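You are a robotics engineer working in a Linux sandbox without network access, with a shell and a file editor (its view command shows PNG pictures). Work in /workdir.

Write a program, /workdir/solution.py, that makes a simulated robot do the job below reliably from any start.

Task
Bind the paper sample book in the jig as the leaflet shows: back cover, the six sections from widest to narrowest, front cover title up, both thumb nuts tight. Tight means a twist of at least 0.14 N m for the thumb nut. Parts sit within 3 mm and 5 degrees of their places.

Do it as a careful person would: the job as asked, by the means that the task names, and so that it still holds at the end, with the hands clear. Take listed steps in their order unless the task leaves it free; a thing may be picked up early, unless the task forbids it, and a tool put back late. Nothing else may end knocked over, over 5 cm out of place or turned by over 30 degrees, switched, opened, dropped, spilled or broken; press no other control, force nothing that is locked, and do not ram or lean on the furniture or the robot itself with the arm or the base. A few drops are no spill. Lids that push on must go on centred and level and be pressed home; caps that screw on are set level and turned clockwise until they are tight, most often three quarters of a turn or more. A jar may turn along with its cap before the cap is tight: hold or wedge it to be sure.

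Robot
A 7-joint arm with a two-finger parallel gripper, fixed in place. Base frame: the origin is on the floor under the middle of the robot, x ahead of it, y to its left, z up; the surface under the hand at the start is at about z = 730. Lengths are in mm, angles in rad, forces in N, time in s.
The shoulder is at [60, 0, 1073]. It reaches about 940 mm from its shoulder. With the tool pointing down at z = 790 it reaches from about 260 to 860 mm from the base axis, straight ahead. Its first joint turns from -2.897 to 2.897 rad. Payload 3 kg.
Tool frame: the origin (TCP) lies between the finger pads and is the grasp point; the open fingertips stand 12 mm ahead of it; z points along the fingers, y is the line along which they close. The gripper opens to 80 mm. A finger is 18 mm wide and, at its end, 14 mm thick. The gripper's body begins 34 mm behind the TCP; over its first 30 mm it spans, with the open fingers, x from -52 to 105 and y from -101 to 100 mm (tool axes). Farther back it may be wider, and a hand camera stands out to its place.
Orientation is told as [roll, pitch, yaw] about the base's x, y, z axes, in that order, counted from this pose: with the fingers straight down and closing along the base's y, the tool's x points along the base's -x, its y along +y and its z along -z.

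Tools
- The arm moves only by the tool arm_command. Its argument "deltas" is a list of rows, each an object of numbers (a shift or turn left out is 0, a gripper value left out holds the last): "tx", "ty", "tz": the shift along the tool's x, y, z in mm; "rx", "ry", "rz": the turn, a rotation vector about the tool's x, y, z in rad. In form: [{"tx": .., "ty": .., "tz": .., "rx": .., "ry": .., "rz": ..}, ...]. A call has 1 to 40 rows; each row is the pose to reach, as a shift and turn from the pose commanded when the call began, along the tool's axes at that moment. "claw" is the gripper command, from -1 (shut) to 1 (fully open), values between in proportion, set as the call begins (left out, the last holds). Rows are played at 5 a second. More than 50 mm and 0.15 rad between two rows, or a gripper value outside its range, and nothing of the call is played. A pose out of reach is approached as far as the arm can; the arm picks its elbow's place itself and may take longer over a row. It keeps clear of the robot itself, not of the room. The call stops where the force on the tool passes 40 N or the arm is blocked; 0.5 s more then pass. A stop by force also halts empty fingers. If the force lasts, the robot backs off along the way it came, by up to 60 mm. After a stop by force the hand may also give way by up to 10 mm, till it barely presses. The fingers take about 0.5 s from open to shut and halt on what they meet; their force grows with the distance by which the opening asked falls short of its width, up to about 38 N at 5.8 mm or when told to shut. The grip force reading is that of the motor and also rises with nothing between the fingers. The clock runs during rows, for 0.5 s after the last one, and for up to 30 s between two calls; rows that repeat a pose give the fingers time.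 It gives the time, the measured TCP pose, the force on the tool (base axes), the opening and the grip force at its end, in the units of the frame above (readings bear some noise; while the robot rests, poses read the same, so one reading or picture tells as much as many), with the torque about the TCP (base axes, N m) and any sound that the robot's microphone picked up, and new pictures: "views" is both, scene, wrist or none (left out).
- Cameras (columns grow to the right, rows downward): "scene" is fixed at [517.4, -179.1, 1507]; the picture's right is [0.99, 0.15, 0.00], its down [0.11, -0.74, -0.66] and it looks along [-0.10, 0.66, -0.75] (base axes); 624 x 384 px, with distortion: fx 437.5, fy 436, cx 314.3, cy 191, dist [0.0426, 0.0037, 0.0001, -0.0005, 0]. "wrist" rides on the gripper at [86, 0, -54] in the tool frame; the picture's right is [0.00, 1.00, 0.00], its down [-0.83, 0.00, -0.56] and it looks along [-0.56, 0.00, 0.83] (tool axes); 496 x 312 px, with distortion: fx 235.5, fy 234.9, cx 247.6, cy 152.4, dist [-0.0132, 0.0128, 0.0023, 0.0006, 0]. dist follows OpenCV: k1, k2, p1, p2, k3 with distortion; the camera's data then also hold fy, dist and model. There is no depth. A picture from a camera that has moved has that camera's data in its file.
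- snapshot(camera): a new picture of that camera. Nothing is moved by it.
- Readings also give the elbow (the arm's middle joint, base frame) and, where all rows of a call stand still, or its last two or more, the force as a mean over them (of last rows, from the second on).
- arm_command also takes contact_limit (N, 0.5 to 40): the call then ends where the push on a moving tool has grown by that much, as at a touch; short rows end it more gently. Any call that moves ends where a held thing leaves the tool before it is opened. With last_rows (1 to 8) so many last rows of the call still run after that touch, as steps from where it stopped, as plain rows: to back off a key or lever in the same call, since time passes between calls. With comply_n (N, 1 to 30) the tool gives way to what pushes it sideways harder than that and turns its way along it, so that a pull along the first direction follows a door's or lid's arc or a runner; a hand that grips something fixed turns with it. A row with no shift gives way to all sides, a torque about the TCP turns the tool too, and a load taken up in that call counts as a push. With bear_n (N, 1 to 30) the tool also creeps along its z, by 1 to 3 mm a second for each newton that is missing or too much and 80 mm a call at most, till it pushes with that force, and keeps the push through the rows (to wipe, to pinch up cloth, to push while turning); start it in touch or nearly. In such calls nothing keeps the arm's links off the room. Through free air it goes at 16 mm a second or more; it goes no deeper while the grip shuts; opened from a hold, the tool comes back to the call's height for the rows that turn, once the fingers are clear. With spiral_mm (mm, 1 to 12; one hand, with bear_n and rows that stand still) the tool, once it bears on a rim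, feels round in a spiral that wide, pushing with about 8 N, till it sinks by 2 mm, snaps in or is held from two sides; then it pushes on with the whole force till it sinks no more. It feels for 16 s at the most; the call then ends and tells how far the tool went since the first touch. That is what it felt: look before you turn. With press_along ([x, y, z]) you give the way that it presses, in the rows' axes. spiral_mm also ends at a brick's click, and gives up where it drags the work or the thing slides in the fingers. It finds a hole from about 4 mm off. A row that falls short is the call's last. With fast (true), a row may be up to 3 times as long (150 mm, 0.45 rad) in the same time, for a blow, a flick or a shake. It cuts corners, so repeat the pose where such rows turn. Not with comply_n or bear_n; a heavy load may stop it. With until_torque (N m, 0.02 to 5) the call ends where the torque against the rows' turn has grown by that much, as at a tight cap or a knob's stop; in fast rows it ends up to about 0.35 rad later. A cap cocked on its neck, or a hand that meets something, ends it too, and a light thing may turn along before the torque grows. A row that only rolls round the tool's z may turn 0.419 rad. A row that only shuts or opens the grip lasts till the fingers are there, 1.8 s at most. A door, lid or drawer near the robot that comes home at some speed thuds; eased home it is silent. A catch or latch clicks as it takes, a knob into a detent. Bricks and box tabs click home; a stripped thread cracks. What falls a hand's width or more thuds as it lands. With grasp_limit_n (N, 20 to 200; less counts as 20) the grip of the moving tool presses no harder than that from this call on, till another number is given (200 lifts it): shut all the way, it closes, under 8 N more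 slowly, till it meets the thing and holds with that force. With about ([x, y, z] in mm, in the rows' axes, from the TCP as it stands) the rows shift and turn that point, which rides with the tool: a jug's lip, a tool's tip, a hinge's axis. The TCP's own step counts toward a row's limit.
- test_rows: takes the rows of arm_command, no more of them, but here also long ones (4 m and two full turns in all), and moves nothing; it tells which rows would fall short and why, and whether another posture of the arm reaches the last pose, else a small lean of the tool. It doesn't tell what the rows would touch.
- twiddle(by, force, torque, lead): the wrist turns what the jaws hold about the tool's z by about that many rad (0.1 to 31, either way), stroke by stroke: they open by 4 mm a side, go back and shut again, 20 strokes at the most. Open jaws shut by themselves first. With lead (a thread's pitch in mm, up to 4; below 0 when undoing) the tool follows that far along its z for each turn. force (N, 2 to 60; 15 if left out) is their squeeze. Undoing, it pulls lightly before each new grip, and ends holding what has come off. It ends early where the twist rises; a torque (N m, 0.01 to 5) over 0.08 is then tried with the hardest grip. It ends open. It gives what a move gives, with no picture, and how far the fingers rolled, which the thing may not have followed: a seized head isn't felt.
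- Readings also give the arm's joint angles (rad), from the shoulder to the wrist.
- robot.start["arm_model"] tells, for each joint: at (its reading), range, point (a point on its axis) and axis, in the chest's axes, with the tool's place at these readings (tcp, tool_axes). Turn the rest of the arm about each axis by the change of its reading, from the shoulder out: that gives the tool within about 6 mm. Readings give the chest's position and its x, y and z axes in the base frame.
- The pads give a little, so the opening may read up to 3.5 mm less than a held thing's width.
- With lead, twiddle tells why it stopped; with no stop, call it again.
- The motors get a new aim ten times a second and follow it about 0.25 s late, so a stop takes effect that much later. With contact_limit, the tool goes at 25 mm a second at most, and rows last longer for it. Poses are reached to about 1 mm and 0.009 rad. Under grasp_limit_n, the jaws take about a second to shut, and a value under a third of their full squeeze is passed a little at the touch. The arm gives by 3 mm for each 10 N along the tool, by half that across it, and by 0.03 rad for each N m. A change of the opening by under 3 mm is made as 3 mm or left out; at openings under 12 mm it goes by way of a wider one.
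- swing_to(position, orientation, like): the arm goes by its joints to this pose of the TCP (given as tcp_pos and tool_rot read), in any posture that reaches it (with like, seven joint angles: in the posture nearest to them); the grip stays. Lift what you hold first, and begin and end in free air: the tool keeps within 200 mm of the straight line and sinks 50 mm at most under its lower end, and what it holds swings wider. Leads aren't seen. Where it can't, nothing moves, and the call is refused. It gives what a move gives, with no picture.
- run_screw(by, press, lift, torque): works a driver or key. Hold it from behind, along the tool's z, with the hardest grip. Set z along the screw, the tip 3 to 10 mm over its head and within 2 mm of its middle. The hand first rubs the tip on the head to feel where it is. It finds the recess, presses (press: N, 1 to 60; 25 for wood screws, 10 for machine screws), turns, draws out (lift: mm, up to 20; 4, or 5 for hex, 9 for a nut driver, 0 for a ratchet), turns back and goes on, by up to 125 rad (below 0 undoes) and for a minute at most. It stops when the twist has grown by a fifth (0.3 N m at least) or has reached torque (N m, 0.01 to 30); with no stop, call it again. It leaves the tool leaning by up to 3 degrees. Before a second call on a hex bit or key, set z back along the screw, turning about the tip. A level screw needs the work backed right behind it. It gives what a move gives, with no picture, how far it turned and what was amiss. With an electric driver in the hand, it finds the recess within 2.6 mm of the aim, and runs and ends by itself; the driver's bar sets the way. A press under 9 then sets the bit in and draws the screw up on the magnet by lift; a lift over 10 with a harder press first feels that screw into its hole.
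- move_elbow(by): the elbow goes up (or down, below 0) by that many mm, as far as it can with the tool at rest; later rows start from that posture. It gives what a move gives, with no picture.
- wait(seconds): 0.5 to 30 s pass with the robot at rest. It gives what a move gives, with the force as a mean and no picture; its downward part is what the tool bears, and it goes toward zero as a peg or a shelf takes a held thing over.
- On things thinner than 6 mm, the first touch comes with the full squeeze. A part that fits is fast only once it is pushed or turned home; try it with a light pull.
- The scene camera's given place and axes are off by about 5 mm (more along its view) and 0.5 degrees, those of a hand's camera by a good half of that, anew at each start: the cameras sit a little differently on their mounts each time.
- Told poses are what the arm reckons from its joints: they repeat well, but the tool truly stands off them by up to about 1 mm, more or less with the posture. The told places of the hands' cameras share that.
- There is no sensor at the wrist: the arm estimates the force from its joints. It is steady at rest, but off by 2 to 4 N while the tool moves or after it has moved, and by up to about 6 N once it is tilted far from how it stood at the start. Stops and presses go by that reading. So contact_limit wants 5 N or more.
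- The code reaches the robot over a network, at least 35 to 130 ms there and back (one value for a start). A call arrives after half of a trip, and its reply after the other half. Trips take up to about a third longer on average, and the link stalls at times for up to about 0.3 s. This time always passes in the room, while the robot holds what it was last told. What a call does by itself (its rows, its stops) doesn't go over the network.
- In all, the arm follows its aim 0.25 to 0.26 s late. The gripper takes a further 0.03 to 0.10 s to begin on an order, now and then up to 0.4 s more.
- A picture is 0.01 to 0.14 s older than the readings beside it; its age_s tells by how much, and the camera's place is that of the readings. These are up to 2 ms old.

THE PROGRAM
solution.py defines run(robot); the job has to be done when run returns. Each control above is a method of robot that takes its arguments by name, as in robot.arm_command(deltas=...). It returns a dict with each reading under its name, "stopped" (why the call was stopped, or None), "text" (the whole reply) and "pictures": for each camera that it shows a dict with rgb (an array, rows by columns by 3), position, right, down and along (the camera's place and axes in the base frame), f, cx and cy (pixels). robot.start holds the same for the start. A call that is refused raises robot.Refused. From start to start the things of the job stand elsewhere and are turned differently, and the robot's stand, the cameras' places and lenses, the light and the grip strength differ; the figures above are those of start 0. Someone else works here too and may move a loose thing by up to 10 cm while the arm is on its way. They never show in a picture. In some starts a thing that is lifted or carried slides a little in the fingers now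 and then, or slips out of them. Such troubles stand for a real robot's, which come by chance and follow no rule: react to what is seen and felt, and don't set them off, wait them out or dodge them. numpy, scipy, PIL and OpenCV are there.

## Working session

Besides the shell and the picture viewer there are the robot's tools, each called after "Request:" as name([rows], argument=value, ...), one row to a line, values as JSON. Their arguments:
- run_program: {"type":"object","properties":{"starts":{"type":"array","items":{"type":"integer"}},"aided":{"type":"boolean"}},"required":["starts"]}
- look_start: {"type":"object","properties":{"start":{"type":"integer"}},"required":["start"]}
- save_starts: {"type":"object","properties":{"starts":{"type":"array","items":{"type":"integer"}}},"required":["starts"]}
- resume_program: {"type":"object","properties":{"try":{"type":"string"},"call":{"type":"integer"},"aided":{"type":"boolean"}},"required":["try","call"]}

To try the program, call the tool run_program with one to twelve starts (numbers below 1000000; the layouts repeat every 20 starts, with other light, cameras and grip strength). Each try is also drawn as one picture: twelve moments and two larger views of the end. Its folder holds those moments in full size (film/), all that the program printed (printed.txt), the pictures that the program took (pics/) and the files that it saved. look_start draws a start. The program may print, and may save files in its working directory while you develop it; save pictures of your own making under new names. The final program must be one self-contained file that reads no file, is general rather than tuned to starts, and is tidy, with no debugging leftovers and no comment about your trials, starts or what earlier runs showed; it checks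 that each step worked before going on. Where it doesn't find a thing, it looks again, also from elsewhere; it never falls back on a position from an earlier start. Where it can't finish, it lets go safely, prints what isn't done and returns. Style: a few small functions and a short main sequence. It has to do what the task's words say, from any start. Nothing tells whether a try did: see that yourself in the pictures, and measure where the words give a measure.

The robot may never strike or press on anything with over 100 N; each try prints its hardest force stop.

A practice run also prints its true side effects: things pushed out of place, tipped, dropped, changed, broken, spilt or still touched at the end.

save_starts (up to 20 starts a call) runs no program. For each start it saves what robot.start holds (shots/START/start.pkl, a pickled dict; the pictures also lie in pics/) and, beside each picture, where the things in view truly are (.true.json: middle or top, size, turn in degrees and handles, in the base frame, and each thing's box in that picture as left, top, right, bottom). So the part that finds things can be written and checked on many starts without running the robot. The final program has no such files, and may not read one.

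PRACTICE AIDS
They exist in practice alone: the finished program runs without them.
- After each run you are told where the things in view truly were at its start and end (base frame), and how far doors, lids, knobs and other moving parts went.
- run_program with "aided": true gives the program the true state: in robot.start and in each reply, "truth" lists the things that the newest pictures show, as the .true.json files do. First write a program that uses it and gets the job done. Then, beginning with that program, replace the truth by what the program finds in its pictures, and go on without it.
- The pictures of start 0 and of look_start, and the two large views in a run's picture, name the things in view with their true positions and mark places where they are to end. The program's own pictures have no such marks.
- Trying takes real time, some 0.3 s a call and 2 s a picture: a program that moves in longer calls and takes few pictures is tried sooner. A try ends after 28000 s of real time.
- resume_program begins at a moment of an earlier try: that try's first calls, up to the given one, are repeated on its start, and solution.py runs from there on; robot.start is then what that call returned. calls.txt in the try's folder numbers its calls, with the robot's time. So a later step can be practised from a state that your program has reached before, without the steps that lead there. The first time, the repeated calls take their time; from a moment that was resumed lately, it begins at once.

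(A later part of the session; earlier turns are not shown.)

```bash
cd /workdir/src; cat b_job.py
```

```text
# Moving

def path(start, goal, step):
    """Poses along a straight line; the hand turns the way that its last joint allows."""
    turn = twist(goal) - twist(start) + wrap(polar(goal)[1] - polar(start)[1])
    begin, end = (step_to(pose(), frame @ pose(yaw=-heading(frame))) for frame in (start, goal))
    change = end - begin
    count = int(max(norm(change[:3]) / step, (abs(turn) + norm(change[3:])) / 0.13)) + 1
    return [nudge(begin + change * t) @ pose(yaw=heading(start) + turn * t) for t in np.arange(1, count + 1) / count]


def misfit(frame, goal):
    """The larger of the sideways errors at two points as far apart as the posts."""
    error = step_to(frame, goal)
    return np.hypot(error[0], abs(error[1]) + POST_X * abs(error[5]))


class Arm:
    """Moves the hand, whose frame has z up and x pointing from the camera to the fingers."""
    TO_TOOL = np.array([-1, 1, -1, -1, 1, -1])

    def __init__(self, robot):
        self.robot = robot
        self.mount = self.aim = pose()
        self.tint = 1.0
        self.held = self.grip = None
        self.last_seen = {}
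        self.read(robot.start, 1)
        self.skew = (robot.start["pictures"]["wrist"]["position"] - carry(self.hand, CAMERA)) * (1, 1, 0)

    @property
    def load(self):
        """The pose of the held part."""
        return self.hand @ self.grip

    def read(self, reply, trust):
        """Takes in a reply, and draws the pose thought to be commanded towards the measured one."""
        self.hand = pose(*reply["tcp_pos"])
        self.hand[:3, :3] = Rotation.from_euler("xyz", reply["tool_rot"]).as_matrix()
        self.opening = reply["gripper_width"]
        self.sag = abs(carry(inv(facing(*polar(self.hand), 0)), np.array(reply["elbow"]))[1])
        self.aim = self.aim @ nudge(step_to(self.aim, self.hand) * (1 if reply["stopped"] else trust))
        if self.held:
            self.last_seen[self.held.name] = self.load
            if self.opening < self.held.least_span - 5:
                lost, self.held = self.held, None
                raise Setback(f"the {lost.name} slipped out of the fingers")
        return reply["stopped"]

    def play(self, frames, trust=0.6, **options):
        rows = [dict(zip(("tx", "ty", "tz", "rx", "ry", "rz"), (step_to(self.aim, frame) * self.TO_TOOL).tolist()))
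                for frame in frames]
        try:
            reply = self.robot.arm_command(deltas=rows, **options)
        except self.robot.Refused as refusal:
            raise Setback(refusal) from refusal
        self.aim = frames[-1]
        return self.read(reply, trust)

    def move(self, goal, step=40.0, **options):
        """Goes straight to the goal. Returns why it was stopped, if it was."""
        for _ in range(3):
            frames = path(self.aim, goal, step)
            stopped = self.play(frames[:40], **options)
            if stopped or len(frames) <= 40:
                break
        return stopped

    def settle(self, goal, tolerance=2.0, step=40.0):
        """Goes to the goal through free air and corrects what is left over."""
        for _ in range(4):
            if self.move(goal, step):
                raise Setback("the hand was stopped on its way")
            if misfit(self.hand, goal) < tolerance and abs(self.hand[2, 3] - goal[2, 3]) < 1 + tolerance:
                return
        if norm(step_to(self.hand, goal)[:3]) > 5:
            raise Setback("a place is out of reach")

    def travel(self, goal, tolerance=3.0):
        """Goes up, across and down, and keeps the elbow from sagging sideways."""
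        if self.aim[2, 3] < TRAVEL_Z - 8:
            self.move(up(self.aim, TRAVEL_Z - self.aim[2, 3]), 20)
        if self.sag > 70:
            self.read(self.robot.move_elbow(by=300), 0.6)
        if goal[2, 3] < TRAVEL_Z - 8:
            self.settle(up(goal, TRAVEL_Z - goal[2, 3]), 5)
        self.settle(goal, tolerance)

    def lower(self, depth, step=0.8, axis=np.array([0, 0, 1])):
        """Goes down the axis until the hand meets something. Returns how much of the depth is left."""
        bottom = self.hand[:3, 3] @ axis - depth
        for _ in range(5):
            stopped = self.move(pose(*-depth * axis) @ self.aim, step, contact_limit=6)
            before, depth = depth, self.hand[:3, 3] @ axis - bottom
            if not stopped or depth > before - 0.7:
                break
        return depth

    def feel_in(self):
        """Feels round for the opening that the held part has missed, and pushes it in."""
        self.play([self.aim] * 2, 1, bear_n=6, spiral_mm=2.5)

    def open(self, width, rise=0.0):
        self.held = None
        if abs(self.opening - width) > 1:
            self.play([up(self.aim, rise)] * 2, claw=float(np.clip(width / 40 - 1, -1, 1)))

    def close_on(self, part, where):
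        self.play([self.aim] * 2, claw=-1.0, grasp_limit_n=25)
        if not part.least_span - 4 < self.opening < part.width + 4:
            raise Setback(f"the fingers missed the {part.name}")
        self.held, self.grip = part, inv(self.hand) @ where
        self.grip[1, 3] = 0

    def look(self):
        """A wrist view, taken once the arm has come to rest."""
        self.read(self.robot.wait(seconds=0.5), 0)
        gap = self.opening / 2
        finger = np.vstack([box(-10, 10, gap - 1.5, gap + 15, -13, 12), box(-12, 12, gap + 6, gap + 27, 30, 36)])
        picture = self.robot.snapshot(camera="wrist")["pictures"]["wrist"]
        picture = {**picture, "rgb": picture["rgb"] / self.tint, "position": picture["position"] - self.skew}
        return View(picture, self.mount, [carry(self.hand, finger * (1, side, 1)) for side in (1, -1)])

    def look_twice(self, hand, apart):
        """Two views from either side of a pose of the open hand, which together tell heights."""
        views = []
        for side in sorted((apart / 2, -apart / 2), key=lambda y: abs(y - (inv(hand) @ self.aim)[1, 3])):
            self.travel(hand @ pose(y=side), 6)
            self.open(80)
            views.append(self.look())
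        return views


# The job

def grasp_pose(part, where, along=0.0, turn=0.0, lean=0.0):
    """The hand across a part, with the fingertips just under a plate or just over what a nut lies on."""
    return where @ pose(along, 0, part.tips + 9 * abs(np.sin(lean)), np.pi + turn) @ pitch(lean) @ pose(z=FINGERTIP)


def righting(nut, grip):
    """How far up a held nut's top can be turned by leaning the hand, and that lean."""
    return max(((pitch(lean) @ grip)[2, :3] @ nut.upward, lean) for lean in np.linspace(*LEANS, 9))


def on_rails(where):
    return abs(where[2, 3] - RAIL_TOP) + 50 * tilt(where) < 3


def near(frame, others, distance):
    return any(norm(frame[:2, 3] - other[:2, 3]) < distance for other in others)


def covers(part, where, points):
    """Which of the points lie over or under a part."""
    return (abs(carry(inv(where), points)[:, :2]) < (part.length / 2, part.width / 2)).all(1)


class Bench:
    """Knows where things are, and takes them."""
    HAND = [box(-31, 31, -101, 101, 34, 64), box(-62, 52, -55, 55, 50, 80), box(-105, -62, -28, 28, 34, 80)]
    # rounds of overviews: their swings round the shoulder, their dip, and how many of their matches to visit
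    SEARCH = [((), 0, 2), ((0,), 0.1, 3), ((0.3, -0.3), 0.3, 4), ((-0.15, 0.15), -0.25, 4), ((0.7, -0.7), 0.1, 4),
              ((-0.4, 0, 0.4), 0.1, 8)]

    def __init__(self, arm):
        self.arm = arm
        eye = View(arm.robot.start["pictures"]["scene"]).frame
        self.middle = pose(*eye[:3, 3] + eye[:3, 2] * (TABLE - eye[2, 3]) / eye[2, 2])
        self.overviews = []
        self.leaflet, self.leaflet_score = None, 0.35
        self.last_seen = arm.last_seen
        self.loose = [*LAYERS, NUT]
        self.fastened = []  # poses of the nuts that are to stay on their posts
        self.standing = {}  # points on the jig with the book, and on the board under each layer
        self.rest = None  # a free place on the rails to set a part down
        self.blocked = []  # hand poses at which the fingers met something
        self.chance = np.random.default_rng(0)

    def note(self, part, where):
        self.last_seen[part.name] = where
        if part in LAYERS and on_rails(where):
            self.standing.setdefault(part, board_under(where, self.middle))

    def overview(self, swings, dip):
        """Looks over the table from high up, the more steeply the larger the dip, and notes where the leaflet stands."""
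        radius, bearing = polar(self.middle)
        self.overviews = []
        for swing in swings:
            self.arm.travel(facing(np.clip(radius - 170, 350, 560), bearing + swing, TABLE + 280) @ pitch(dip), 10)
            self.arm.open(80)
            self.overviews.append(self.arm.look())
            score, foot = find_leaflet(self.overviews[-1], facing(radius + 180, bearing, TABLE) @ pose(yaw=-np.pi / 2))
            if score > self.leaflet_score:
                self.leaflet, self.leaflet_score = foot, score

    def allows(self, hand):
        """Whether the hand can be there without stretching the arm or touching the leaflet."""
        if self.leaflet is not None:
            x, y, z = carry(inv(self.leaflet) @ hand, np.vstack(self.HAND)).T
            if x.min() < 230 and x.max() > -230 and (y - z * np.tan(LEAFLET_LEAN)).max() > -15:
                return False
        return polar(hand @ pose(z=200))[0] <= REACH

    def fits(self, hand, opening, part):
        """Whether the hand, at a part, keeps clear of the table and of all else that is known."""
        others = [carry(self.last_seen[other.name], other.top) for other in self.loose
                  if other.name != part.name and other.name in self.last_seen]
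        table = patch(110, 110, 5).reshape(-1, 3) + (*hand[:2, 3], TABLE)
        points = carry(inv(hand), np.vstack([*self.standing.values(), table, *others]))
        fingers = [box(-11, 11, opening / 2 - 1, opening / 2 + 15, 3.5 - FINGERTIP, 34) * (1, s, 1) for s in (1, -1)]
        touches = [((points > solid.min(0)) & (points < solid.max(0) + (0, 0, 99))).all(1).any()
                   for solid in self.HAND + fingers]
        return self.allows(hand) and abs(twist(hand)) < 2.6 and not any(touches)

    def hints(self, part, z):
        """Places where the part may be: where it was, then what overviews from several sides show."""
        if part.name in self.last_seen:
            yield self.last_seen[part.name]
        for swings, dip, count in self.SEARCH:
            if swings:
                self.overview(swings, dip)
            found = [match for view in self.overviews for match in candidates([view], part, self.middle, 520, z, 6)]
            yield from [where for _, where in sorted(found, key=first, reverse=True) if 280 < polar(where)[0] < 930
                        and (self.leaflet is None or (inv(self.leaflet) @ where)[1, 3] < 0)][:count]
            if count == 3:
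                yield self.middle

    def look_at(self, spot):
        radius, bearing = polar(spot)
        return self.arm.look_twice(facing(min(radius - 60, 760), bearing, TABLE + 160), 80)

    def look_around(self, spot, heights=(TRAVEL_Z,)):
        """Views of a spot from all four sides, as far as there is room."""
        views = []
        for yaw in (-np.pi / 2, 0, np.pi / 2, np.pi):
            for hand in filter(self.allows, [facing(*polar(spot), z) @ pose(yaw=yaw) @ pose(10) for z in heights]):
                self.arm.travel(hand, 5)
                views.append(self.arm.look())
        return views

    def find(self, part, hidden=()):
        """Searches for a part. Returns its shape as it lies, its pose and the views that show it."""
        visited = []
        for hint in self.hints(part, {JIG: JIG_FLOOR, NUT: BOARD_TOP}.get(part, RAIL_TOP)):
            if near(hint, visited[-4:], 40):
                continue
            visited.append(hint)
            reach = 130 if self.leaflet is None else np.clip(-(inv(self.leaflet) @ hint)[1, 3], 40, 130)
            views = [view.without(hidden) for view in self.look_at(hint)]
            score, where, shape = identify(views, part, hint, reach)
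            doubtful = where is None or shape is not part or tilt(where) > 0.03 or score < (0.9 if part is NUT else 0.68)
            if doubtful and part is not JIG:
                views += [view.without(hidden) for view in self.look_around(hint if where is None else where)]
                score, where, shape = identify(views, part, hint, reach)
            if where is not None and (part is not NUT or score > 0.72 and not near(where, self.fastened, 16)):
                self.note(part, where)
                return shape, where, views
        raise Unfinished(f"the {part.name} can't be found")

    def neighbours(self, part, where, views):
        """Notes the other loose parts near a part. Returns the layers that share the rails with it, and their poses."""
        found = [(other, *recognise(views, other, where, 170, [BOARD_TOP if other is NUT else RAIL_TOP]))
                 for other in self.loose if other is not part]
        found = [(other, there) for other, score, there in found if score > (0.75 if other is NUT else 0.6)]
        for other, there in found:
            self.note(other, there)
        return [(other, there) for other, there in found if other is not NUT and on_rails(where)]

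    def make_room(self, part, where, views, least=None):
        """Draws a part nearer, by `least` or until the hand can take it, after whatever lies in its way.

        Returns whether anything was moved.
        """
        yaw = wrap(polar(where)[1] + np.pi - heading(where))
        yaw = np.copysign(np.pi / 2, yaw) if abs(np.sin(yaw)) > 0.45 else yaw  # along the rails, if it can be
        homeward = levelled(where, where[2, 3]) @ pose(yaw=yaw)
        shifted = [pose(*homeward[:3, 0] * distance) for distance in range(0, 160, 2)]
        fingers = carry(where, np.array([(x, y, 0) for x in (-10, 10) for y in np.linspace(-1, 1, 9)])
                        * (1, part.width / 2 + FINGER_ROOM, 0))
        others = self.neighbours(part, where, views)
        ahead = [(other, there) for other, there in others if (inv(homeward) @ there)[0, 3] > 0]
        behind = [(other, there) for other, there in others if (inv(homeward) @ there)[0, 3] <= 0]
        if least is None:
            hand = grasp_pose(part, levelled(where, where[2, 3]))
            least = 2 * next((i for i, shift in enumerate(shifted) if self.allows(shift @ hand)
                              and not any(covers(*other, carry(shift, fingers)).any() for other in behind)), 0)
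            least += 5 * (least > 0)
        swept = np.vstack([carry(shift, fingers) for shift in shifted[:least // 2 + 1]])
        blocking = [other for other in ahead if covers(*other, swept).any()]
        if blocking:
            other, there = min(blocking, key=lambda other: (inv(homeward) @ other[1])[0, 3])
            needed = 2 * np.argmin([covers(other, shift @ there, swept).any() for shift in shifted])
< truncated lines 296-333 >
...ar = not any(covers(part, pose(*shift * k) @ where, walls).any() for k in (0.25, 0.5, 0.75, 1))
                if clear and self.choose_grasp(part, pose(*shift) @ where, target):
                    return shift
        raise Setback(f"there is no room round the {part.name}")

    def grasps(self, part, where, target):
        """Ways to hold a part, as arguments of grasp_pose, the best first."""
        turns = ways_round({NUT: 8, NUT_OVER: 8, NUT_ON_SIDE: 4}.get(part, 2))
        turns = sorted(turns, key=lambda turn: max(abs(twist(grasp_pose(part, f, 0, turn))) for f in (where, target)))
        alongs = (0, 25, -25, 50, -50) if part in LAYERS else (0, 5, -5)
        ways = [(along, turn, lean) for along in alongs for lean in (0, 0.15, -0.15, 0.3, -0.3, 0.55) for turn in turns]
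        if part in (NUT_TILTED, NUT_ON_SIDE):
            ways.sort(key=lambda way: -min(righting(part, inv(grasp_pose(part, pose(), *way)))[0], 0.83))
        if part is NUT_OVER and near(where, [self.rest], 40):
            ways = [(0, heading(self.rest) - heading(where) + yaw, LEANS[0]) for yaw in (np.pi / 2, -np.pi / 2)] + ways
        return ways

    def choose_grasp(self, part, where, target):
        """The best way to hold a part for which there is room, or None."""
        for grasp in self.grasps(part, where, target):
            hand = grasp_pose(part, where, *grasp)
            fresh = all(abs(hand[:3, 1] @ other[:3, 1]) < 0.9 or norm(hand[:3, 3] - other[:3, 3]) > part.length / 5
                        for other in self.blocked)
            if fresh and self.fits(hand, part.width + 12, part):
                return grasp
        return None

    def pick(self, part, where, grasp):
        arm = self.arm
        arm.travel(up(grasp_pose(part, where, *grasp), 60))
        arm.open(part.width + 12)
        where = confirm(part, where, [arm.look()], LYING if part in LAYERS else [2.5, 2.5, 0.2, 0.001, 0.001, 0.001])
        hand = grasp_pose(part, where, *grasp)
        self.blocked.append(hand)
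        arm.settle(hand @ pose(z=16), 0.8, 20)
        if arm.lower(16, 2, hand[:3, 2]) > (1.2 + 0.6 * part.height if part in LAYERS else 2.5):
            raise Setback(f"the fingers can't get down beside the {part.name}")
        arm.close_on(part, where)
        self.blocked.clear()

    def set_down(self):
        """Sets the held part down at the rest; a nut that has fallen over is turned towards upright."""
        arm = self.arm
        hands = [self.rest @ pose(yaw=yaw) @ inv(arm.grip) for yaw in (0, np.pi)]
        if arm.held in NUTS[1:]:
            lean = pitch(righting(arm.held, arm.grip)[1])
            hands = [self.rest @ pose(z=7, yaw=yaw) @ lean @ pose(z=9) for yaw in (np.pi / 2, -np.pi / 2)]
        arm.travel(up(min(hands, key=lambda hand: abs(twist(hand)) + 9 * (not self.allows(hand))), 20))
        arm.lower(34, 2)
        arm.open(arm.opening + 10, 1.5)

    def take(self, part, target, hidden=()):
        """Picks a part up so that the hand can set it on the target. One that lies awkwardly is first laid better."""
        for _ in range(TRIES):
            shape, where, views = self.find(part, hidden)
            if shape in (NUT, NUT_OVER):
                where = where @ pose(yaw=polar(where)[1] - np.pi / 2 - heading(where))
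            if part in LAYERS and self.make_room(part, where, views):
                continue
            grasp = self.choose_grasp(shape, where, target)
            plain = grasp is not None and shape is part and grasp[0] == grasp[2] == 0
            if grasp is None or not plain and self.rest is None:
                self.draw(shape, where, self.way_out(shape, where, target))
                continue
            if self.rest is None or plain and part in LAYERS and on_rails(where):
                self.rest = levelled(where, where[2, 3])
            self.pick(shape, where, grasp)
            if plain and (part is NUT or abs(twist(target @ inv(self.arm.grip))) < 2.6):
                return
            self.set_down()
        raise Setback(f"the {part.name} can't be taken")


class Book:
    """The jig and what has been put into it."""

    def __init__(self, arm, bench):
        self.arm, self.bench = arm, bench
        self.jig = None
        self.seat = pose()  # the back cover's play in the jig
        self.layers, self.nuts = [], []

    def calibrate(self):
        """Finds the jig, and the wrist camera's true seat from views of it all round."""
        self.bench.overview([0], -0.25)
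        _, jig, views = self.bench.find(JIG)
        views += self.bench.look_around(jig, (TRAVEL_Z, JIG_FLOOR + 40))
        for _ in range(2):
            jig, support = fit(JIG, levelled(jig, JIG_FLOOR), views, [3, 3, 0.2, 0.002, 0.002, 0.03], CAMERA_SEAT)
        if support[0] < 0.75:
            raise Setback("the views of the jig don't agree")
        view = views[0]
        self.arm.mount = inv(view.told) @ view.frame
        grey = np.median(sample(view.rgb, view.project(carry(jig, patch(30, 25)))), (0, 1))
        self.arm.tint *= grey / grey.mean()
        self.bench.middle = levelled(jig, TABLE)
        self.bench.overview([0], -0.25)
        self.bench.overview([0.3, -0.3], 0.1)
        self.jig = min((levelled(jig, JIG_FLOOR) @ pose(yaw=yaw) for yaw in (0, np.pi)),
                       key=lambda jig: abs(wrap(twist(grasp_pose(BACK, jig)) - 0.4)))

    def prepare(self):
        for _ in range(3):
            self.attempt(self.calibrate)
            if self.jig is not None:
                return
        raise Unfinished("the jig can't be measured")

    def stack(self, layers):
        return [carry(self.jig @ place_of(layer) @ np.diag([1.02, 1.04, 1, 1]), layer.body) for layer in layers]

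    def fetch(self, part, target, hidden=()):
        """Has the bench take a part, keeping clear of the jig and the book."""
        points = [JIG.top, *JIG.features[0].solids] + [carry(place_of(layer), layer.top) for layer in self.layers]
        points += BACK.features[1].solids if self.layers else []
        self.bench.standing[JIG] = carry(self.jig, np.vstack(points))
        self.bench.take(part, target, hidden)

    def search(self, layers):
        """The pose of a jig that has been moved. Once it holds layers, the top one shows that best."""
        views = self.bench.look_at(self.jig)
        for layer in layers[::-1][:2]:
            _, where = recognise(views, layer, self.jig, 130, [JIG_FLOOR + place_of(layer)[2, 3]])
            if where is not None:
                return where @ inv(place_of(layer))
        self.bench.last_seen[JIG.name] = self.jig
        return self.bench.find(JIG)[1]

    def look(self, layers):
        """Measures the jig from above, following it if it has been moved. Returns the views."""
        for _ in range(4):
            try:
                views = self.arm.look_twice(self.jig @ pose(-10, 5, 105, np.pi), 70)
                around = [view.without(self.stack(layers)) for view in views]
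                self.jig = levelled(confirm(JIG, self.jig, around, STANDING), JIG_FLOOR)
                return views
            except Setback:
                found = levelled(self.search(layers), JIG_FLOOR)
                self.jig = found @ pose(yaw=np.pi * np.round(wrap(heading(self.jig) - heading(found)) / np.pi))
        raise Unfinished("the jig can't be measured")

    def holds(self, part):
        """Whether the layer lies in its place."""
        views = self.look(self.layers + [part])
        place = self.jig @ place_of(part)
        where, support = fit(part, place, views, SEATED)
        error = step_to(place, where)
        raised = abs(carry(nudge(error), part.body) - part.body)[:, 2].max()
        if support[0] < 0.6 or norm(error[:2]) > 3 or raised > 2.4 or not has_colours(views[0], part, where):
            return False
        if part is BACK:
            self.seat = inv(self.jig) @ levelled(fit(part, place, views, STANDING)[0], JIG_FLOOR)
        return True

    def align(self, landmark, where, offset):
        """Brings the held part to an offset from a landmark, measuring both in the same pictures."""
        arm, part = self.arm, self.arm.held
        for _ in range(5):
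            view = arm.look()
            held = confirm(part, arm.load, [view], NUT_IN_HAND if part is NUT else IN_HAND)
            arm.grip = inv(arm.hand) @ held
            blocked = self.stack(self.layers if landmark is JIG else [])
            blocked += [carry(held, solid) for feature in part.features for solid in feature.solids]
            where = levelled(confirm(landmark, where, [view.without(blocked)], STANDING), where[2, 3])
            if misfit(held, where @ offset) < 0.55 and abs(step_to(held, where @ offset)[2]) < 1.8:
                break
            arm.settle(where @ offset @ inv(arm.grip), 0.45, 10)
        return where

    def lay(self, part):
        """Threads a layer on the posts, or sets the back cover between the stops."""
        arm = self.arm
        place = self.seat @ place_of(part)
        self.fetch(part, self.jig @ place)
        entry = levelled(place, JIG.height if part is BACK else POST_TIP)
        arm.travel(self.jig @ up(entry, 15) @ inv(arm.grip))
        for _ in range(3):
            self.jig = self.align(JIG, self.jig, up(entry, 3))
            if self.sink(JIG_FLOOR + place[2, 3]):
                arm.open(part.width + 8, 1.5)
                return
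            arm.move(up(arm.aim, JIG_FLOOR + entry[2, 3] + 8 - arm.load[2, 3]), 5)
        raise Setback(f"the {part.name} won't go in")

    def sink(self, level):
        """Lowers the held layer until it, or a fingertip, is just over the level. Returns whether it got there."""
        arm = self.arm

        def gap():
            return min(arm.hand[2, 3] - FINGERTIP, arm.load[2, 3]) - level

        caught = arm.lower(min(16, gap() + 0.6)) > 1.8  # past the posts' tips and the shoulders under their threads
        for feel in (True, True, False):
            if not self.kept_grip():
                return False
            if not (feel and caught and gap() > 1.2):
                break
            arm.feel_in()
        if gap() > 5:
            arm.lower(gap() - 3, 3)
        if 1.2 < gap() < 6:
            arm.lower(gap() + 0.6, 0.6)
        return gap() < 1.3

    def kept_grip(self):
        """Whether the held part is still where it was in the fingers, not pushed up or tipped by a post."""
        arm = self.arm
        change = step_to(arm.load, fit(arm.held, arm.load, [arm.look()], IN_HAND)[0])
        arm.grip = arm.grip @ nudge(change)
        return change[2] + POST_X * abs(change[4]) < 3

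    def add(self, part):
        for _ in range(TRIES):
            self.attempt(self.lay, part)
            if self.holds(part):
                self.layers.append(part)
                self.bench.loose.remove(part)
                return
        raise Unfinished(f"the {part.name} isn't in its place")

    def post(self, x):
        return self.jig @ self.seat @ pose(x, POST_Y)

    def start_nut(self, x):
        """Sets a nut over the tip of a post and screws it down. Returns whether it came tight."""
        arm, post = self.arm, self.post(x)
        self.bench.fastened = [up(self.post(other), BOOK_HEIGHT) for other in self.nuts]
        hidden = [carry(nut, lathe(0, 0, (12, 0), (12, 19))) for nut in self.bench.fastened]
        self.fetch(NUT, post, hidden + self.stack(self.layers))
        post = min((post @ pose(yaw=yaw) for yaw in np.arange(4) * np.pi / 2),
                   key=lambda post: abs(twist(post @ inv(arm.grip)) - 0.4))
        arm.travel(up(post, POST_TIP + 15) @ inv(arm.grip))
        for _ in range(3):
            post = self.align(posts(BOOK_HEIGHT, [(0, 0)]), post, pose(z=POST_TIP + 3))
            arm.lower(9.5, 0.5)
            sunk = JIG_FLOOR + POST_TIP - arm.load[2, 3]
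            if 2 < sunk < 5.2:
                return self.tighten(post)
            if sunk <= 2:  # it stands on the tip, which tells how it sits in the fingers
                arm.grip = up(arm.grip, sunk - 0.4)
            arm.move(up(arm.aim, JIG_FLOOR + POST_TIP + 10 - arm.load[2, 3]), 5)
        raise Setback("the nut won't go on its post")

    def tighten(self, post):
        arm = self.arm
        arm.held = None
        for _ in range(6):
            stopped = arm.read(arm.robot.twiddle(by=12, force=15, torque=TORQUE, lead=1), 1)
            if stopped:
                return "rose to the torque" in stopped
            lowest = grasp_pose(NUT, up(post, BOOK_HEIGHT))[2, 3]
            arm.settle(pose(*post[:2, 3], max(arm.hand[2, 3], lowest), heading(arm.hand)), 0.7)
        return False

    def retighten(self, nut):
        """Goes on with a nut that is on its post."""
        arm = self.arm
        arm.travel(up(grasp_pose(NUT, nut), 14), 1)
        arm.open(NUT.width + 10)
        if arm.lower(14, 2) > 3:
            raise Setback("the fingers can't get down beside the nut")
        return self.tighten(levelled(nut, JIG_FLOOR))

    def nut_on(self, x):
        """The pose of the nut on a post, or None."""
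        views = self.look(self.layers)
        nut, support = fit(NUT, up(self.post(x), BOOK_HEIGHT + 2), views, [0.8, 0.8, 3, 0.001, 0.001, 0.001])
        return nut if support.min() > 0.5 else None

    def fasten(self, x):
        nut = None
        for _ in range(TRIES):
            tight = self.attempt(self.start_nut, x) if nut is None else self.attempt(self.retighten, nut)
            nut = self.nut_on(x)
            if tight and nut is not None and nut[2, 3] < JIG_FLOOR + BOOK_HEIGHT + 2:
                self.nuts.append(x)
                self.bench.last_seen.pop(NUT.name)
                return
        raise Unfinished("a thumb nut isn't tight")

    def attempt(self, step, *arguments):
        """Runs a step. After a setback, the hand puts back what it holds and lets go."""
        try:
            return step(*arguments)
        except Setback as setback:
            print(f"Setback: {setback}")
            self.let_go()
            return None

    def let_go(self):
        arm = self.arm
        with suppress(Setback):
            if arm.held:
                return self.bench.set_down()
        with suppress(Setback):
            arm.open(min(80, max(arm.opening + 8, 20)))

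    def left_to_do(self):
        return [part.name for part in LAYERS[len(self.layers):]] + ["thumb nut"] * (2 - len(self.nuts))


def run(robot):
    arm = Arm(robot)
    book = Book(arm, Bench(arm))
    try:
        book.prepare()
        for part in LAYERS:
            book.add(part)
        for x in (-POST_X, POST_X):
            book.fasten(x)
        print("The book is bound.")
    except (Unfinished, Setback, robot.Refused) as reason:
        print(f"Stopped: {reason}. Not done: {', '.join(book.left_to_do())}.")
        book.let_go()
    with suppress(Setback):
        arm.move(up(arm.aim, max(0, TABLE + 200 - arm.aim[2, 3])))
```

```bash
cd /workdir/src; sed -n 290,340p b_job.py
```

```text
            least += 5 * (least > 0)
        swept = np.vstack([carry(shift, fingers) for shift in shifted[:least // 2 + 1]])
        blocking = [other for other in ahead if covers(*other, swept).any()]
        if blocking:
            other, there = min(blocking, key=lambda other: (inv(homeward) @ other[1])[0, 3])
            needed = 2 * np.argmin([covers(other, shift @ there, swept).any() for shift in shifted])
            self.make_room(*self.find(other), needed + 3)
        if least:
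            self.draw(part, where, homeward[:3, 0] * least)
        return bool(least or blocking)

    def draw(self, part, where, shift):
        """Slides a part under the fingertips. The hand leans towards the robot if it can, which reaches farther."""
        top = where @ pose(z=part.height)
        across = wrap(2 * (heading(where) - polar(where)[1] - np.pi / 2)) / 2
        turns = (np.clip(across, -0.9, 0.15), *np.arange(-0.4, -6, -0.4))
        hands = [facing(*polar(top), top[2, 3]) @ pose(yaw=np.pi + turn) @ pitch(lean) @ pose(-15 * lean, 0, FINGERTIP)
                 for turn in turns for lean in (0.6, 0.3, 0)]
        hand = next((h for h in hands if all(self.fits(pose(*shift * k) @ h, 0, part) for k in (0, 1))), None)
        if hand is None:
            raise Setback(f"there is no room to reach the {part.name}")
        self.arm.travel(up(hand, 55))
        self.arm.open(40 if hand is hands[0] and tilt(where) < 0.03 and part in LAYERS else 0)
        if misfit(confirm(part, where, [self.arm.look()], LYING), where) > 6:
            raise Setback(f"the {part.name} has moved")
        self.arm.settle(up(hand, 25), step=15)
        if self.arm.lower(19, 4) > 3 or not 1.5 < self.arm.lower(12) < 11:
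            raise Setback(f"the fingertips missed the {part.name}")
        down = -self.arm.aim[2, :3] * Arm.TO_TOOL[:3]
        self.arm.move(pose(*shift) @ self.arm.aim, 6, bear_n=7, press_along=down.tolist())
        self.arm.move(up(self.arm.aim, 20), 10)
        self.last_seen[part.name] = pose(*shift) @ where
        self.blocked.clear()

    def way_out(self, part, where, target):
        """A slide for a part that the fingers can't get round: down its slope, or else to where there is room."""
        if tilt(where) > 0.06:
            return np.r_[where[:2, 2] / tilt(where), 0] * 45
        walls = np.vstack([*self.standing.values()])
        walls = walls[(walls[:, 2] > where[2, 3] + 2) & ~covers(part, where, walls)]
        for distance in (30, 55, 80):
            for yaw in self.chance.permutation(ways_round(12)):
                shift = pose(yaw=yaw)[:3, 0] * distance
                clear = not any(covers(part, pose(*shift * k) @ where, walls).any() for k in (0.25, 0.5, 0.75, 1))
                if clear and self.choose_grasp(part, pose(*shift) @ where, target):
                    return shift
        raise Setback(f"there is no room round the {part.name}")

    def grasps(self, part, where, target):
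        """Ways to hold a part, as arguments of grasp_pose, the best first."""
        turns = ways_round({NUT: 8, NUT_OVER: 8, NUT_ON_SIDE: 4}.get(part, 2))
```

```bash
cd /workdir/src; cat a_vision.py
```

```text
"""Binds the paper sample book: back cover, six sections, front cover, two thumb nuts.

Parts are found by colour and then measured by fitting their outlines to wrist pictures.
Poses are 4 x 4 frames with z up. A part's origin is the middle of its underside, and its y points to the spine.
"""
from contextlib import suppress
from dataclasses import dataclass

import cv2
import numpy as np
from numpy.linalg import inv, norm
from scipy.ndimage import gaussian_filter1d
from scipy.spatial.transform import Rotation

TABLE, BOARD_TOP, JIG_FLOOR, RAIL_TOP = 730.0, 739.0, 744.0, 749.0
POST_X, POST_Y, POST_TIP = 40.0, 20.0, 53.0
BOOK_HEIGHT = 44.0
SPINE_TO_HOLE = 9.0
LEAFLET_LEAN = 0.49

SHOULDER = np.array([60.0, 0.0, 0.0])
REACH = 786.0  # from the shoulder's axis, with the hand upright
TRAVEL_Z = 830.0  # held parts pass over the posts
CAMERA = np.array([-86.2, 0.0, 54.2])  # in the hand's frame
FINGERTIP = 12.5
FINGER_ROOM = 24.0
LEANS = -0.42, 0.85  # how far the hand can lean either way, close to a surface
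TORQUE = 0.25
TRIES = 12

# how far a guessed pose may be off, along and about its own axes
LYING = [2.5, 2.5, 0.6, 0.003, 0.003, 0.03]
TUMBLED = [4.0, 4.0, 8.0, 0.15, 0.08, 0.04]
ROLLED = [4.0, 4.0, 8.0, 0.001, 0.001, 0.25]
UNCALIBRATED = [3.0, 3.0, 5.0, 0.01, 0.01, 0.03]
STANDING = [1.2, 1.2, 0.2, 0.001, 0.001, 0.01]
SEATED = [1.2, 1.2, 1.0, 0.01, 0.01, 0.01]
IN_HAND = [3.0, 1.0, 1.5, 0.01, 0.05, 0.015]
NUT_IN_HAND = [3.0, 0.5, 0.1, 0.003, 0.02, 0.001]
CAMERA_SEAT = [3.0, 3.0, 6.0, 0.006, 0.006, 0.006]

# hue, half its range, least and most saturation, least and most brightness
COLOURS = {
    "blue": (206, 14, 0.42, 2, 0.2, 2),
    "green": (114, 28, 0.33, 2, 0.1, 2),
    "yellow": (56, 15, 0.46, 2, 0.15, 2),
    "orange": (27, 15, 0.6, 2, 0.2, 2),
    "pink": (308, 46, 0.22, 0.62, 0.25, 2),
    "red": (2, 12, 0.56, 2, 0.15, 2),
    "navy": (225, 24, 0.18, 0.58, -1, 0.6),
    "brass": (43, 18, 0.56, 2, 0.12, 2),
}
# where the leaflet shows each colour: across from its middle, and up from its foot
LEAFLET_PRINTS = {"blue": (53, 235), "green": (151, 235), "yellow": (-148, 150), "orange": (-47, 150),
                  "pink": (53, 151), "red": (154, 152), "navy": (-48, 224)}


class Setback(Exception):
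    """A step went wrong and may be tried again."""


class Unfinished(Exception):
    """The job can't go on."""


# Geometry

def pose(x=0.0, y=0.0, z=0.0, yaw=0.0):
    c, s = np.cos(yaw), np.sin(yaw)
    return np.array([[c, -s, 0, x], [s, c, 0, y], [0, 0, 1, z], [0, 0, 0, 1.0]])


def nudge(step):
    """The motion given by a shift and a rotation vector."""
    motion = pose(*step[:3])
    motion[:3, :3] = cv2.Rodrigues(np.array(step[3:], float))[0]
    return motion


def step_to(start, end):
    motion = inv(start) @ end
    return np.r_[motion[:3, 3], Rotation.from_matrix(motion[:3, :3]).as_rotvec()]


def pitch(angle):
    return nudge([0, 0, 0, 0, angle, 0])


def up(frame, height):
    return pose(z=height) @ frame


def carry(frame, points):
    return points @ frame[:3, :3].T + frame[:3, 3]


def wrap(angle):
    return (angle + np.pi) % (2 * np.pi) - np.pi


def ways_round(count):
    return np.arange(count) * 2 * np.pi / count


def heading(frame):
    return np.arctan2(-frame[0, 1], frame[1, 1])


def levelled(frame, z):
    return pose(*frame[:2, 3], z, heading(frame))


def tilt(frame):
    return norm(frame[:2, 2])


def polar(frame):
    """Distance and bearing from the shoulder's axis."""
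    x, y, _ = frame[:3, 3] - SHOULDER
    return np.hypot(x, y), np.arctan2(y, x)


def facing(radius, bearing, z):
    return pose(*SHOULDER[:2], z, bearing) @ pose(radius)


def twist(hand):
    """How far the last joint is from the middle of its range."""
    return wrap(heading(hand) - polar(hand)[1] - np.pi / 4)


def box(x0, x1, y0, y1, z0, z1):
    return np.array([(x, y, z) for x in (x0, x1) for y in (y0, y1) for z in (z0, z1)], float)


def patch(half_x, half_y, cell=1):
    x, y = np.meshgrid(np.arange(-half_x, half_x + cell / 2, cell), np.arange(-half_y, half_y + cell / 2, cell))
    return np.dstack([x, y, np.zeros_like(x)])


def lathe(x, y, *rings, sides=24):
    a = ways_round(sides)
    return np.vstack([np.c_[x + r * np.cos(a), y + r * np.sin(a), np.full(sides, z)] for r, z in rings])


# The things

@dataclass(eq=False)
class Feature:
    """Convex solids whose joint outline shows in pictures; a hole has the colour on its outside."""
    solids: list
    colour: str
    hole: bool = False
    weight: float = 1.0


@dataclass(eq=False)
class Part:
    name: str
    colour: str
    length: float
    width: float
    height: float
    features: list
    tips: float = 0.0  # the height of the fingertips that hold it
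    turns: int = 1  # how many ways round a guess at its pose has to be tried
    upward: tuple = (0, 0, 1)  # where its proper top side faces

    @property
    def least_span(self):
        return min(self.length, self.width)

    @property
    def body(self):
        return box(-self.length / 2, self.length / 2, -self.width / 2, self.width / 2, 0, self.height)

    @property
    def top(self):
        """Points all over the top face."""
        x, y = np.meshgrid(*[np.linspace(-size / 2, size / 2, int(size / 8) + 2) for size in (self.length, self.width)])
        return np.c_[x.ravel(), y.ravel(), np.full(x.size, 0 if self is JIG else self.height)]


def plate(name, colour, length, width, height):
    holes = [lathe(x, width / 2 - SPINE_TO_HOLE, (3.65, height)) for x in (-POST_X, POST_X)]
    part = Part(name, colour, length, width, height, [], tips=1 - height / 2, turns=2)
    part.features = [Feature([part.body], colour), Feature(holes, colour, True, 2)]
    return part


def posts(above, places=((-POST_X, POST_Y), (POST_X, POST_Y))):
    rods = [lathe(x, y, (3, above), (3, POST_TIP - 1.2), (2, POST_TIP), sides=12) for x, y in places]
    return Part("posts", "brass", 6, 6, POST_TIP, [Feature(rods, "brass")])


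def fallen_nut(angle, tips):
    """A nut that has tipped over by an angle, with its origin under the middle of its rim."""
    lying = pitch(-angle) @ pose(z=-8.2)
    rim, foot = lathe(0, 0, (9.7, 3.5), (9.7, 13)), lathe(0, 0, (6, 0), (6, 3.5))
    lying = up(lying, -carry(lying, np.vstack([rim, foot]))[:, 2].min())
    features = [Feature([carry(lying, rim), carry(lying, foot)], "brass")]
    if abs(np.cos(angle)) > 0.5:
        features.append(Feature([carry(lying, lathe(0, 0, (3.2, 13 * (np.cos(angle) > 0))))], "brass", True))
    length, _, height = np.ptp(np.vstack(features[0].solids), axis=0)
    return Part("thumb nut", "brass", length, 20, height, features, tips, 8 if np.sin(angle) > 0.5 else 1, lying[:3, 2])


BACK = plate("back cover", "navy", 134, 58, 4)
BACK.features[1] = posts(BACK.height).features[0]
FRONT = plate("front cover", "navy", 134, 32, 4)
FRONT.features.append(Feature([box(-28.5, 28.5, -11.4, 11.4, 4, 4)], "navy", True))
SECTIONS = [plate(f"{colour} section", colour, 130, 56 - 4 * i, 6)
            for i, colour in enumerate(("blue", "green", "yellow", "orange", "pink", "red"))]
LAYERS = [BACK, *SECTIONS, FRONT]
NUT = Part("thumb nut", "brass", 20, 20, 13, tips=2.5, features=[
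    Feature([lathe(0, 0, (9.7, 2.5), (9.7, 13))], "brass"), Feature([lathe(0, 0, (3.2, 13))], "brass", True)])
NUT_TILTED, NUT_ON_SIDE, NUT_OVER = fallen_nut(0.72, 2.5), fallen_nut(np.pi / 2, 3.0), fallen_nut(np.pi, 0.8)
NUTS = [NUT, NUT_TILTED, NUT_ON_SIDE, NUT_OVER]
JIG = Part("jig", "dark", 170, 94, 4.5, [Feature(
    [bar * (sx, sy, 1) for sx in (1, -1) for sy in (1, -1)
     for bar in (box(35.3, 74.55, 29.7, 36.4, 0.5, 4.5), box(67.8, 74.55, 12.25, 36.4, 0.5, 4.5))], "dark")])


def place_of(part):
    """A layer's pose in the book."""
    level = sum(layer.height for layer in LAYERS[:LAYERS.index(part)])
    return pose(0, (BACK.width - part.width) / 2, level)


def board_under(layer, jig):
    """Points on the rails that a layer lies on, and on that stretch of their board, which is wider towards the jig."""
    wider = np.copysign(20, (inv(layer) @ jig)[0, 3])
    tops = [patch(95, 40, 5) + (wider, 0, BOARD_TOP - RAIL_TOP), *(patch(4, 40, 4) + (x, 0, 0) for x in (-52, 52))]
    return carry(levelled(layer, RAIL_TOP), np.vstack([top.reshape(-1, 3) for top in tops]))


def on_leaflet(across, upward):
    return across, upward * np.sin(LEAFLET_LEAN), upward * np.cos(LEAFLET_LEAN)


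# Seeing

def first(match):
    return match[0]


def ramp(value, soft):
    return np.clip(0.5 + value / soft, 0, 1)


def sample(image, pixels, how=cv2.INTER_LINEAR):
    pixels = pixels.astype(np.float32)
    return cv2.remap(image, pixels[..., 0], pixels[..., 1], how)


class View:
    """A picture with its camera's frame; `hidden` lists solids that block the sight."""

    def __init__(self, picture, mount=np.eye(4), hidden=()):
        self.picture, self.mount, self.hidden = picture, mount, list(hidden)
        self.rgb = picture["rgb"].astype(np.float32)
        self.grain = np.median(norm(self.rgb - cv2.GaussianBlur(self.rgb, (0, 0), 1), axis=2)[::3, ::3])
        self.told = pose(*picture["position"])
        self.told[:3, :3] = np.array([picture[k] for k in ("right", "down", "along")]).T
        self.frame = self.told @ mount
        self.free = np.zeros(self.rgb.shape[:2], np.float32)
        self.free[3:-3, 3:-3] = 1
        for solid in hidden:
            cv2.fillConvexPoly(self.free, cv2.convexHull(self.project(solid).astype(np.int32)), 0)
        self.maps = {}

    def without(self, solids):
        return View(self.picture, self.mount, self.hidden + list(solids))

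    def project(self, points, frame=None):
        frame, lens = self.frame if frame is None else frame, self.picture
        local = (points - frame[:3, 3]) @ frame[:3, :3]
        x, y = np.moveaxis(np.clip(local[..., :2] / np.maximum(local[..., 2:], 1), -30, 30), -1, 0)
        k1, k2, p1, p2, k3 = lens.get("dist", np.zeros(5))
        r2 = np.minimum(x * x + y * y, 2)
        gain = 1 + r2 * (k1 + r2 * (k2 + r2 * k3))
        bent = np.stack([x * gain + 2 * p1 * x * y + p2 * (r2 + 2 * x * x),
                         y * gain + 2 * p2 * x * y + p1 * (r2 + 2 * y * y)], -1)
        return bent * (lens["f"], lens.get("fy", lens["f"])) + (lens["cx"], lens["cy"])

    def likeness(self, colour):
        """How well each pixel matches a colour, from 0 to 1."""
        if colour not in self.maps:
            smooth = cv2.GaussianBlur(self.rgb, (0, 0), 1.0 if colour == "navy" else 0.5)
            hue, sat, val = cv2.split(cv2.cvtColor(smooth / 255, cv2.COLOR_RGB2HSV))
            sat += 0.6 * np.maximum(val - 0.6, 0)  # highlights are washed out
            if colour == "dark":
                like = ramp(0.6 - val / (cv2.dilate(val, np.ones((15, 15))) + 0.02), 0.4)
            else:
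                middle, span, s0, s1, v0, v1 = COLOURS[colour]
                like = (ramp(span - abs((hue - middle + 180) % 360 - 180), 8) * ramp(sat - s0, 0.16)
                        * ramp(s1 - sat, 0.16) * ramp(val - v0, 0.1) * ramp(v1 - val, 0.1))
            self.maps[colour] = like
        return self.maps[colour]


def find_leaflet(view, ahead):
    """Matches the leaflet's coloured prints near the frame `ahead`. Returns a score and the middle of its foot."""
    blurred = {c: cv2.GaussianBlur(view.likeness(c) * view.free, (0, 0), 2) for c in LEAFLET_PRINTS}
    best = 0.0, ahead
    for reach, cell, swing in ((300, 8, 0.8), (16, 2, 0.06)):
        middle, grid = best[1], patch(reach, reach, cell)
        for yaw in np.linspace(-swing, swing, 33):
            frame = middle @ pose(yaw=yaw)
            score = np.mean([sample(blurred[c], view.project(carry(frame, grid + on_leaflet(u + k, h - k / 4))))
                             for c, (u, h) in LEAFLET_PRINTS.items() for k in (-20, 0, 20)], 0)
            i = np.unravel_index(score.argmax(), score.shape)
            best = max(best, (score[i], frame @ pose(*grid[i])), key=first)
    return best


def template(part, yaw, cell):
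    """Weights that reward the part's colour on its top face and punish it round about."""
    reach = int((np.hypot(part.length, part.width) / 2 + 10) / cell)
    u, v = np.meshgrid(*[np.arange(-reach, reach + 1) * cell] * 2)
    x, y = abs(u * np.cos(yaw) + v * np.sin(yaw)), abs(v * np.cos(yaw) - u * np.sin(yaw))
    beyond = np.maximum(x - part.length / 2, y - part.width / 2)
    if part is NUT:
        beyond = np.hypot(x, y) - part.width / 2
    inside, around = beyond < 0, (beyond > 2) & (beyond < 10)
    if part is FRONT:
        label = (x < 28) & (y < 11)
        inside, around = inside & ~label, around | label
    if part is JIG:
        inside = (x > 35) & (x < 74) & (y > 12) & (y < 36.5) & ((x > 67.5) | (y > 29.5))
        around = (beyond < -3) & ~inside
    return (inside / inside.sum() - around / around.sum()).astype(np.float32)


def has_colours(view, part, where):
    """Whether a layer shows its colour at an end and in the middle, where only the front cover has a label."""
    spots = [view.project(carry(where, patch(8, 8) + (x, 0, part.height))) for x in (0, -54, 54)]
    middle, *ends = [sample(view.likeness(part.colour), pixels).mean() > 0.45 for pixels in spots]
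    return any(ends) and middle != (part is FRONT)


def candidates(views, part, middle, reach, z, count):
    """The best matches of a part lying flat at height z, within `reach` of `middle`: (score, pose)."""
    cell = 1.5 if part is NUT else 2.5
    steps = np.arange(-reach - part.length / 2 - 12, reach + part.length / 2 + 12, cell)
    x, y = np.meshgrid(middle[0, 3] + steps, middle[1, 3] + steps)
    plane = np.dstack([x, y, np.full_like(x, z + part.height)])
    like = sum(sample(view.likeness(part.colour) * view.free, view.project(plane)) for view in views)
    like /= np.maximum(sum(sample(view.free, view.project(plane)) for view in views), 1)
    yaws = [0.0] if part is NUT else np.linspace(0, np.pi, 45, endpoint=False)
    scores = np.array([cv2.filter2D(like, -1, template(part, yaw, cell), borderType=cv2.BORDER_CONSTANT)
                       for yaw in yaws])
    best = np.where(np.hypot(x - middle[0, 3], y - middle[1, 3]) <= reach, scores.max(0), -1)
    found = []
    while len(found) < count and best.max() > 0.2:
        i = np.unravel_index(best.argmax(), best.shape)
        found.append((best[i], pose(x[i], y[i], z, yaws[scores[:, i[0], i[1]].argmax()])))
        best[np.hypot(x - x[i], y - y[i]) < part.length / 2 + 5] = -1
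    return found


def outline(view, part, where):
    """Points on the visible outline (part's frame), their normals in the picture and their features."""
    points, normals, owners = [], [], []
    for index, feature in enumerate(part.features):
        corners = [view.project(carry(where, solid)).astype(np.float32) for solid in feature.solids]
        hulls = [cv2.convexHull(c, returnPoints=False)[:, 0] for c in corners]
        filled = np.zeros_like(view.free)
        for pixels, hull in zip(corners, hulls):
            cv2.fillConvexPoly(filled, np.round(pixels[hull] * 16).astype(np.int32), 1, shift=4)
        for solid, pixels, hull in zip(feature.solids, corners, hulls):
            for a, b in zip(hull, np.roll(hull, -1)):
                run = pixels[b] - pixels[a]
                size = max(float(np.hypot(*run)), 1e-3)
                count = int(np.clip(size / 3.5, 1, 150))
                along = (np.arange(count)[:, None] + 0.5) / count
                on_edge = solid[a] + along * (solid[b] - solid[a])
                normal = np.array([run[1], -run[0]]) / size
                spots = view.project(carry(where, on_edge))[None]
                seen = (sample(view.free, spots) > 0.99) & (sample(filled, spots + 2.5 * normal) < 0.5)
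                points += list(on_edge[seen[0]])
                normals += [-normal if feature.hole else normal] * seen.sum()
                owners += [index] * seen.sum()
    return np.reshape(points, (-1, 3)), np.reshape(normals, (-1, 2)), np.array(owners, int)


def edge_profiles(view, part, pixels, normals, owners, offsets):
    """Along each normal: the size of the colour step, and how much it looks like the part's edge."""
    spots = pixels[:, None] + offsets[:, None] * normals[:, None]
    sideways = (normals[:, ::-1] * (1, -1))[:, None]
    colours = np.mean([sample(view.rgb, spots + k * sideways, cv2.INTER_CUBIC) for k in (-0.8, 0, 0.8)], 0)
    step = norm(gaussian_filter1d(colours, 2.5, axis=1, order=1), axis=2) * 4
    clear = np.maximum(step - 0.8 * view.grain, 0)
    trust = clear / (clear + 1 + 0.04 * colours.max(2))
    for index, feature in enumerate(part.features):
        own = owners == index
        if own.any():
            inner = sample(view.likeness(feature.colour), spots[own] - 2 * normals[own, None])
            outer = sample(view.likeness(feature.colour), spots[own] + 2 * normals[own, None])
            trust[own] *= (0.3 + 0.7 * inner) * (1 - 0.4 * outer)
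    return step, trust


class Evidence:
    """What one view shows along the outline of a part at a supposed pose."""

    def __init__(self, view, part, where, reach):
        points, normals, self.owners = outline(view, part, where)
        self.pixels = view.project(carry(where, points))
        self.offsets = np.arange(-reach - 2, reach + 2.01, 0.25)
        self.weights = np.array([feature.weight for feature in part.features])[self.owners]
        sizes = [0.1] * 3 + [0.001] * 3
        tiny = [nudge(step) for step in np.diag(sizes)]
        moved = [view.project(carry(where @ t, points)) for t in tiny]
        moved += [view.project(carry(where, points), view.frame @ t) for t in tiny]
        self.slopes = ((np.array(moved) - self.pixels) * normals).sum(2).T / (sizes * 2)
        self.step = self.trust = np.zeros((0, len(self.offsets)))
        if len(points):
            self.step, self.trust = edge_profiles(view, part, self.pixels, normals, self.owners, self.offsets)
        self.trust[:, 1:-1] *= (self.step[:, 1:-1] >= self.step[:, :-2]) & (self.step[:, 1:-1] > self.step[:, 2:])
        self.trust[:, abs(self.offsets) > reach] = 0

    def agreement(self, trials, blur):
        """For each trial motion of the part, the edge strength that its outline would lie on."""
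        strength = gaussian_filter1d(self.trust, 4 * blur, axis=1) * 10 * blur
        cells = np.clip((trials @ self.slopes[:, :6].T - self.offsets[0]) * 4 + 0.5, 0, len(self.offsets) - 1)
        return strength[np.arange(len(strength)), cells.astype(int)] @ self.weights

    def nearest(self, spread):
        """The offset of the most likely edge on each normal, and the trust in it."""
        i = np.clip((self.trust * np.exp(-0.5 * (self.offsets / spread) ** 2)).argmax(1), 1, len(self.offsets) - 2)
        rows = np.arange(len(i))
        a, b, c = (self.step[rows, i + k] for k in (-1, 0, 1))
        fine = np.clip(0.5 * (a - c) / np.minimum(a - 2 * b + c, -1e-6), -0.5, 0.5)
        return self.offsets[i] + 0.25 * fine, self.trust[rows, i]


def coarse_fit(part, where, views, slack):
    """Tries many poses within the slack and returns the one whose outline lies best on edges."""
    evidence = [Evidence(view, part, where, 16) for view in views]
    noise = np.random.default_rng(0).normal(size=(2500, 6)) * slack
    noise[0] = 0
    best = np.zeros(6)
    for spread, blur in ((1, 1.6), (0.4, 1.0), (0.15, 0.7)):
        trials = best + spread * noise
        merit = sum(e.agreement(trials, blur) for e in evidence)
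        best = trials[(merit - 1.5 * ((trials / slack) ** 2).sum(1)).argmax()]
    return best


def fit(part, guess, views, slack, mount_slack=None):
    """Fits a part's outline to the views. Returns its pose and the share of each feature that agrees.

    `slack` is how far the guess may be off along and about its own axes. With `mount_slack`
    the camera's seat on the hand is fitted too, and the views are corrected.
    """
    slack = np.array(slack, float)
    spare = len(part.features)
    prior = 1 / np.r_[slack, [1e-6] * 6 if mount_slack is None else mount_slack, [0.3] * spare] ** 2
    state = np.r_[coarse_fit(part, guess, views, slack), np.zeros(6 + spare)]
    seats = [view.frame for view in views]
    for spread in (2.0, 1.3, 1.0, 0.8) if mount_slack is None else (8, 6, 4, 3, 2, 1.3, 1.0, 0.8):
        evidence = [Evidence(view, part, guess @ nudge(state[:6]), np.ceil(2 * spread)) for view in views]
        owners = np.concatenate([e.owners for e in evidence])
        offsets, trust = np.concatenate([e.nearest(spread) for e in evidence], 1)
        slopes = np.c_[np.vstack([e.slopes for e in evidence]), np.eye(spare)[owners]]
        weights = trust * np.concatenate([e.weights for e in evidence])
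        change, misses = np.zeros_like(state), offsets - state[12:][owners]
        for _ in range(6):
            w = 2 * weights / (1 + ((misses - slopes @ change) / (0.5 * spread)) ** 2)
            change = np.linalg.solve(slopes.T * w @ slopes + np.diag(prior), slopes.T @ (w * misses) - prior * state)
        state += change
        for view, seat in zip(views, seats):
            view.frame = seat @ nudge(state[6:12])
    agrees = (abs(misses - slopes @ change) < 0.8) & (trust > 0.2)
    support = [agrees[owners == i].sum() / max((owners == i).sum(), 12) for i in range(spare)]
    return guess @ nudge(state[:6]), np.array(support)


def recognise(views, part, middle, reach, levels, slacks=(LYING,)):
    """A score and the pose of a part near `middle`, at about one of the levels; None unless the views bear it out."""
    found = [match for z in levels for match in candidates(views, NUT if part in NUTS else part, middle, reach, z, 2)]
    guesses = [guess for _, guess in sorted(found, key=first, reverse=True)
               if part not in LAYERS or any(has_colours(view, part, guess) for view in views)]
    best = 0.72 if part is JIG else 0.55, None
    for guess in guesses[:4]:
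        for turn in ways_round(part.turns):
            where = guess @ pose(yaw=turn)
            for slack in slacks:
                where, support = fit(part, where, views, slack)
            best = max(best, (support.prod() ** (1 / len(support)), where), key=first)
        if best[0] > 0.85:
            break
    return best


def identify(views, part, middle, reach):
    """How the views show a part near `middle`, lying flat or else tumbled: a score, its pose or None, and its shape."""
    if part is JIG:
        return *recognise(views, part, middle, reach, [JIG_FLOOR], [UNCALIBRATED] * 2), part
    levels = [BOARD_TOP, TABLE] if part is NUT else [RAIL_TOP, BOARD_TOP, TABLE]
    options = [(*recognise(views, part, middle, reach, levels), part)]
    if options[0][0] < (0.9 if part is NUT else 0.8):
        levels = TABLE + np.arange(0 if part is NUT else 5, 70, 12)
        score, where = recognise(views, part, middle, reach, levels, [TUMBLED] * 2)
        options.append((score - 0.08, where, part))
        if part is NUT:
            options += [(*recognise(views, shape, middle, reach, levels, [ROLLED]), shape) for shape in NUTS]
    return max(options, key=lambda option: (option[1] is not None, option[0]))


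def confirm(part, guess, views, slack):
    """The pose of a part that should be at about `guess`."""
    where, support = fit(part, guess, views, slack)
    if support.min() < 0.3 or support.mean() < 0.5:
        raise Setback(f"the {part.name} can't be seen where it should be")
    return where
```

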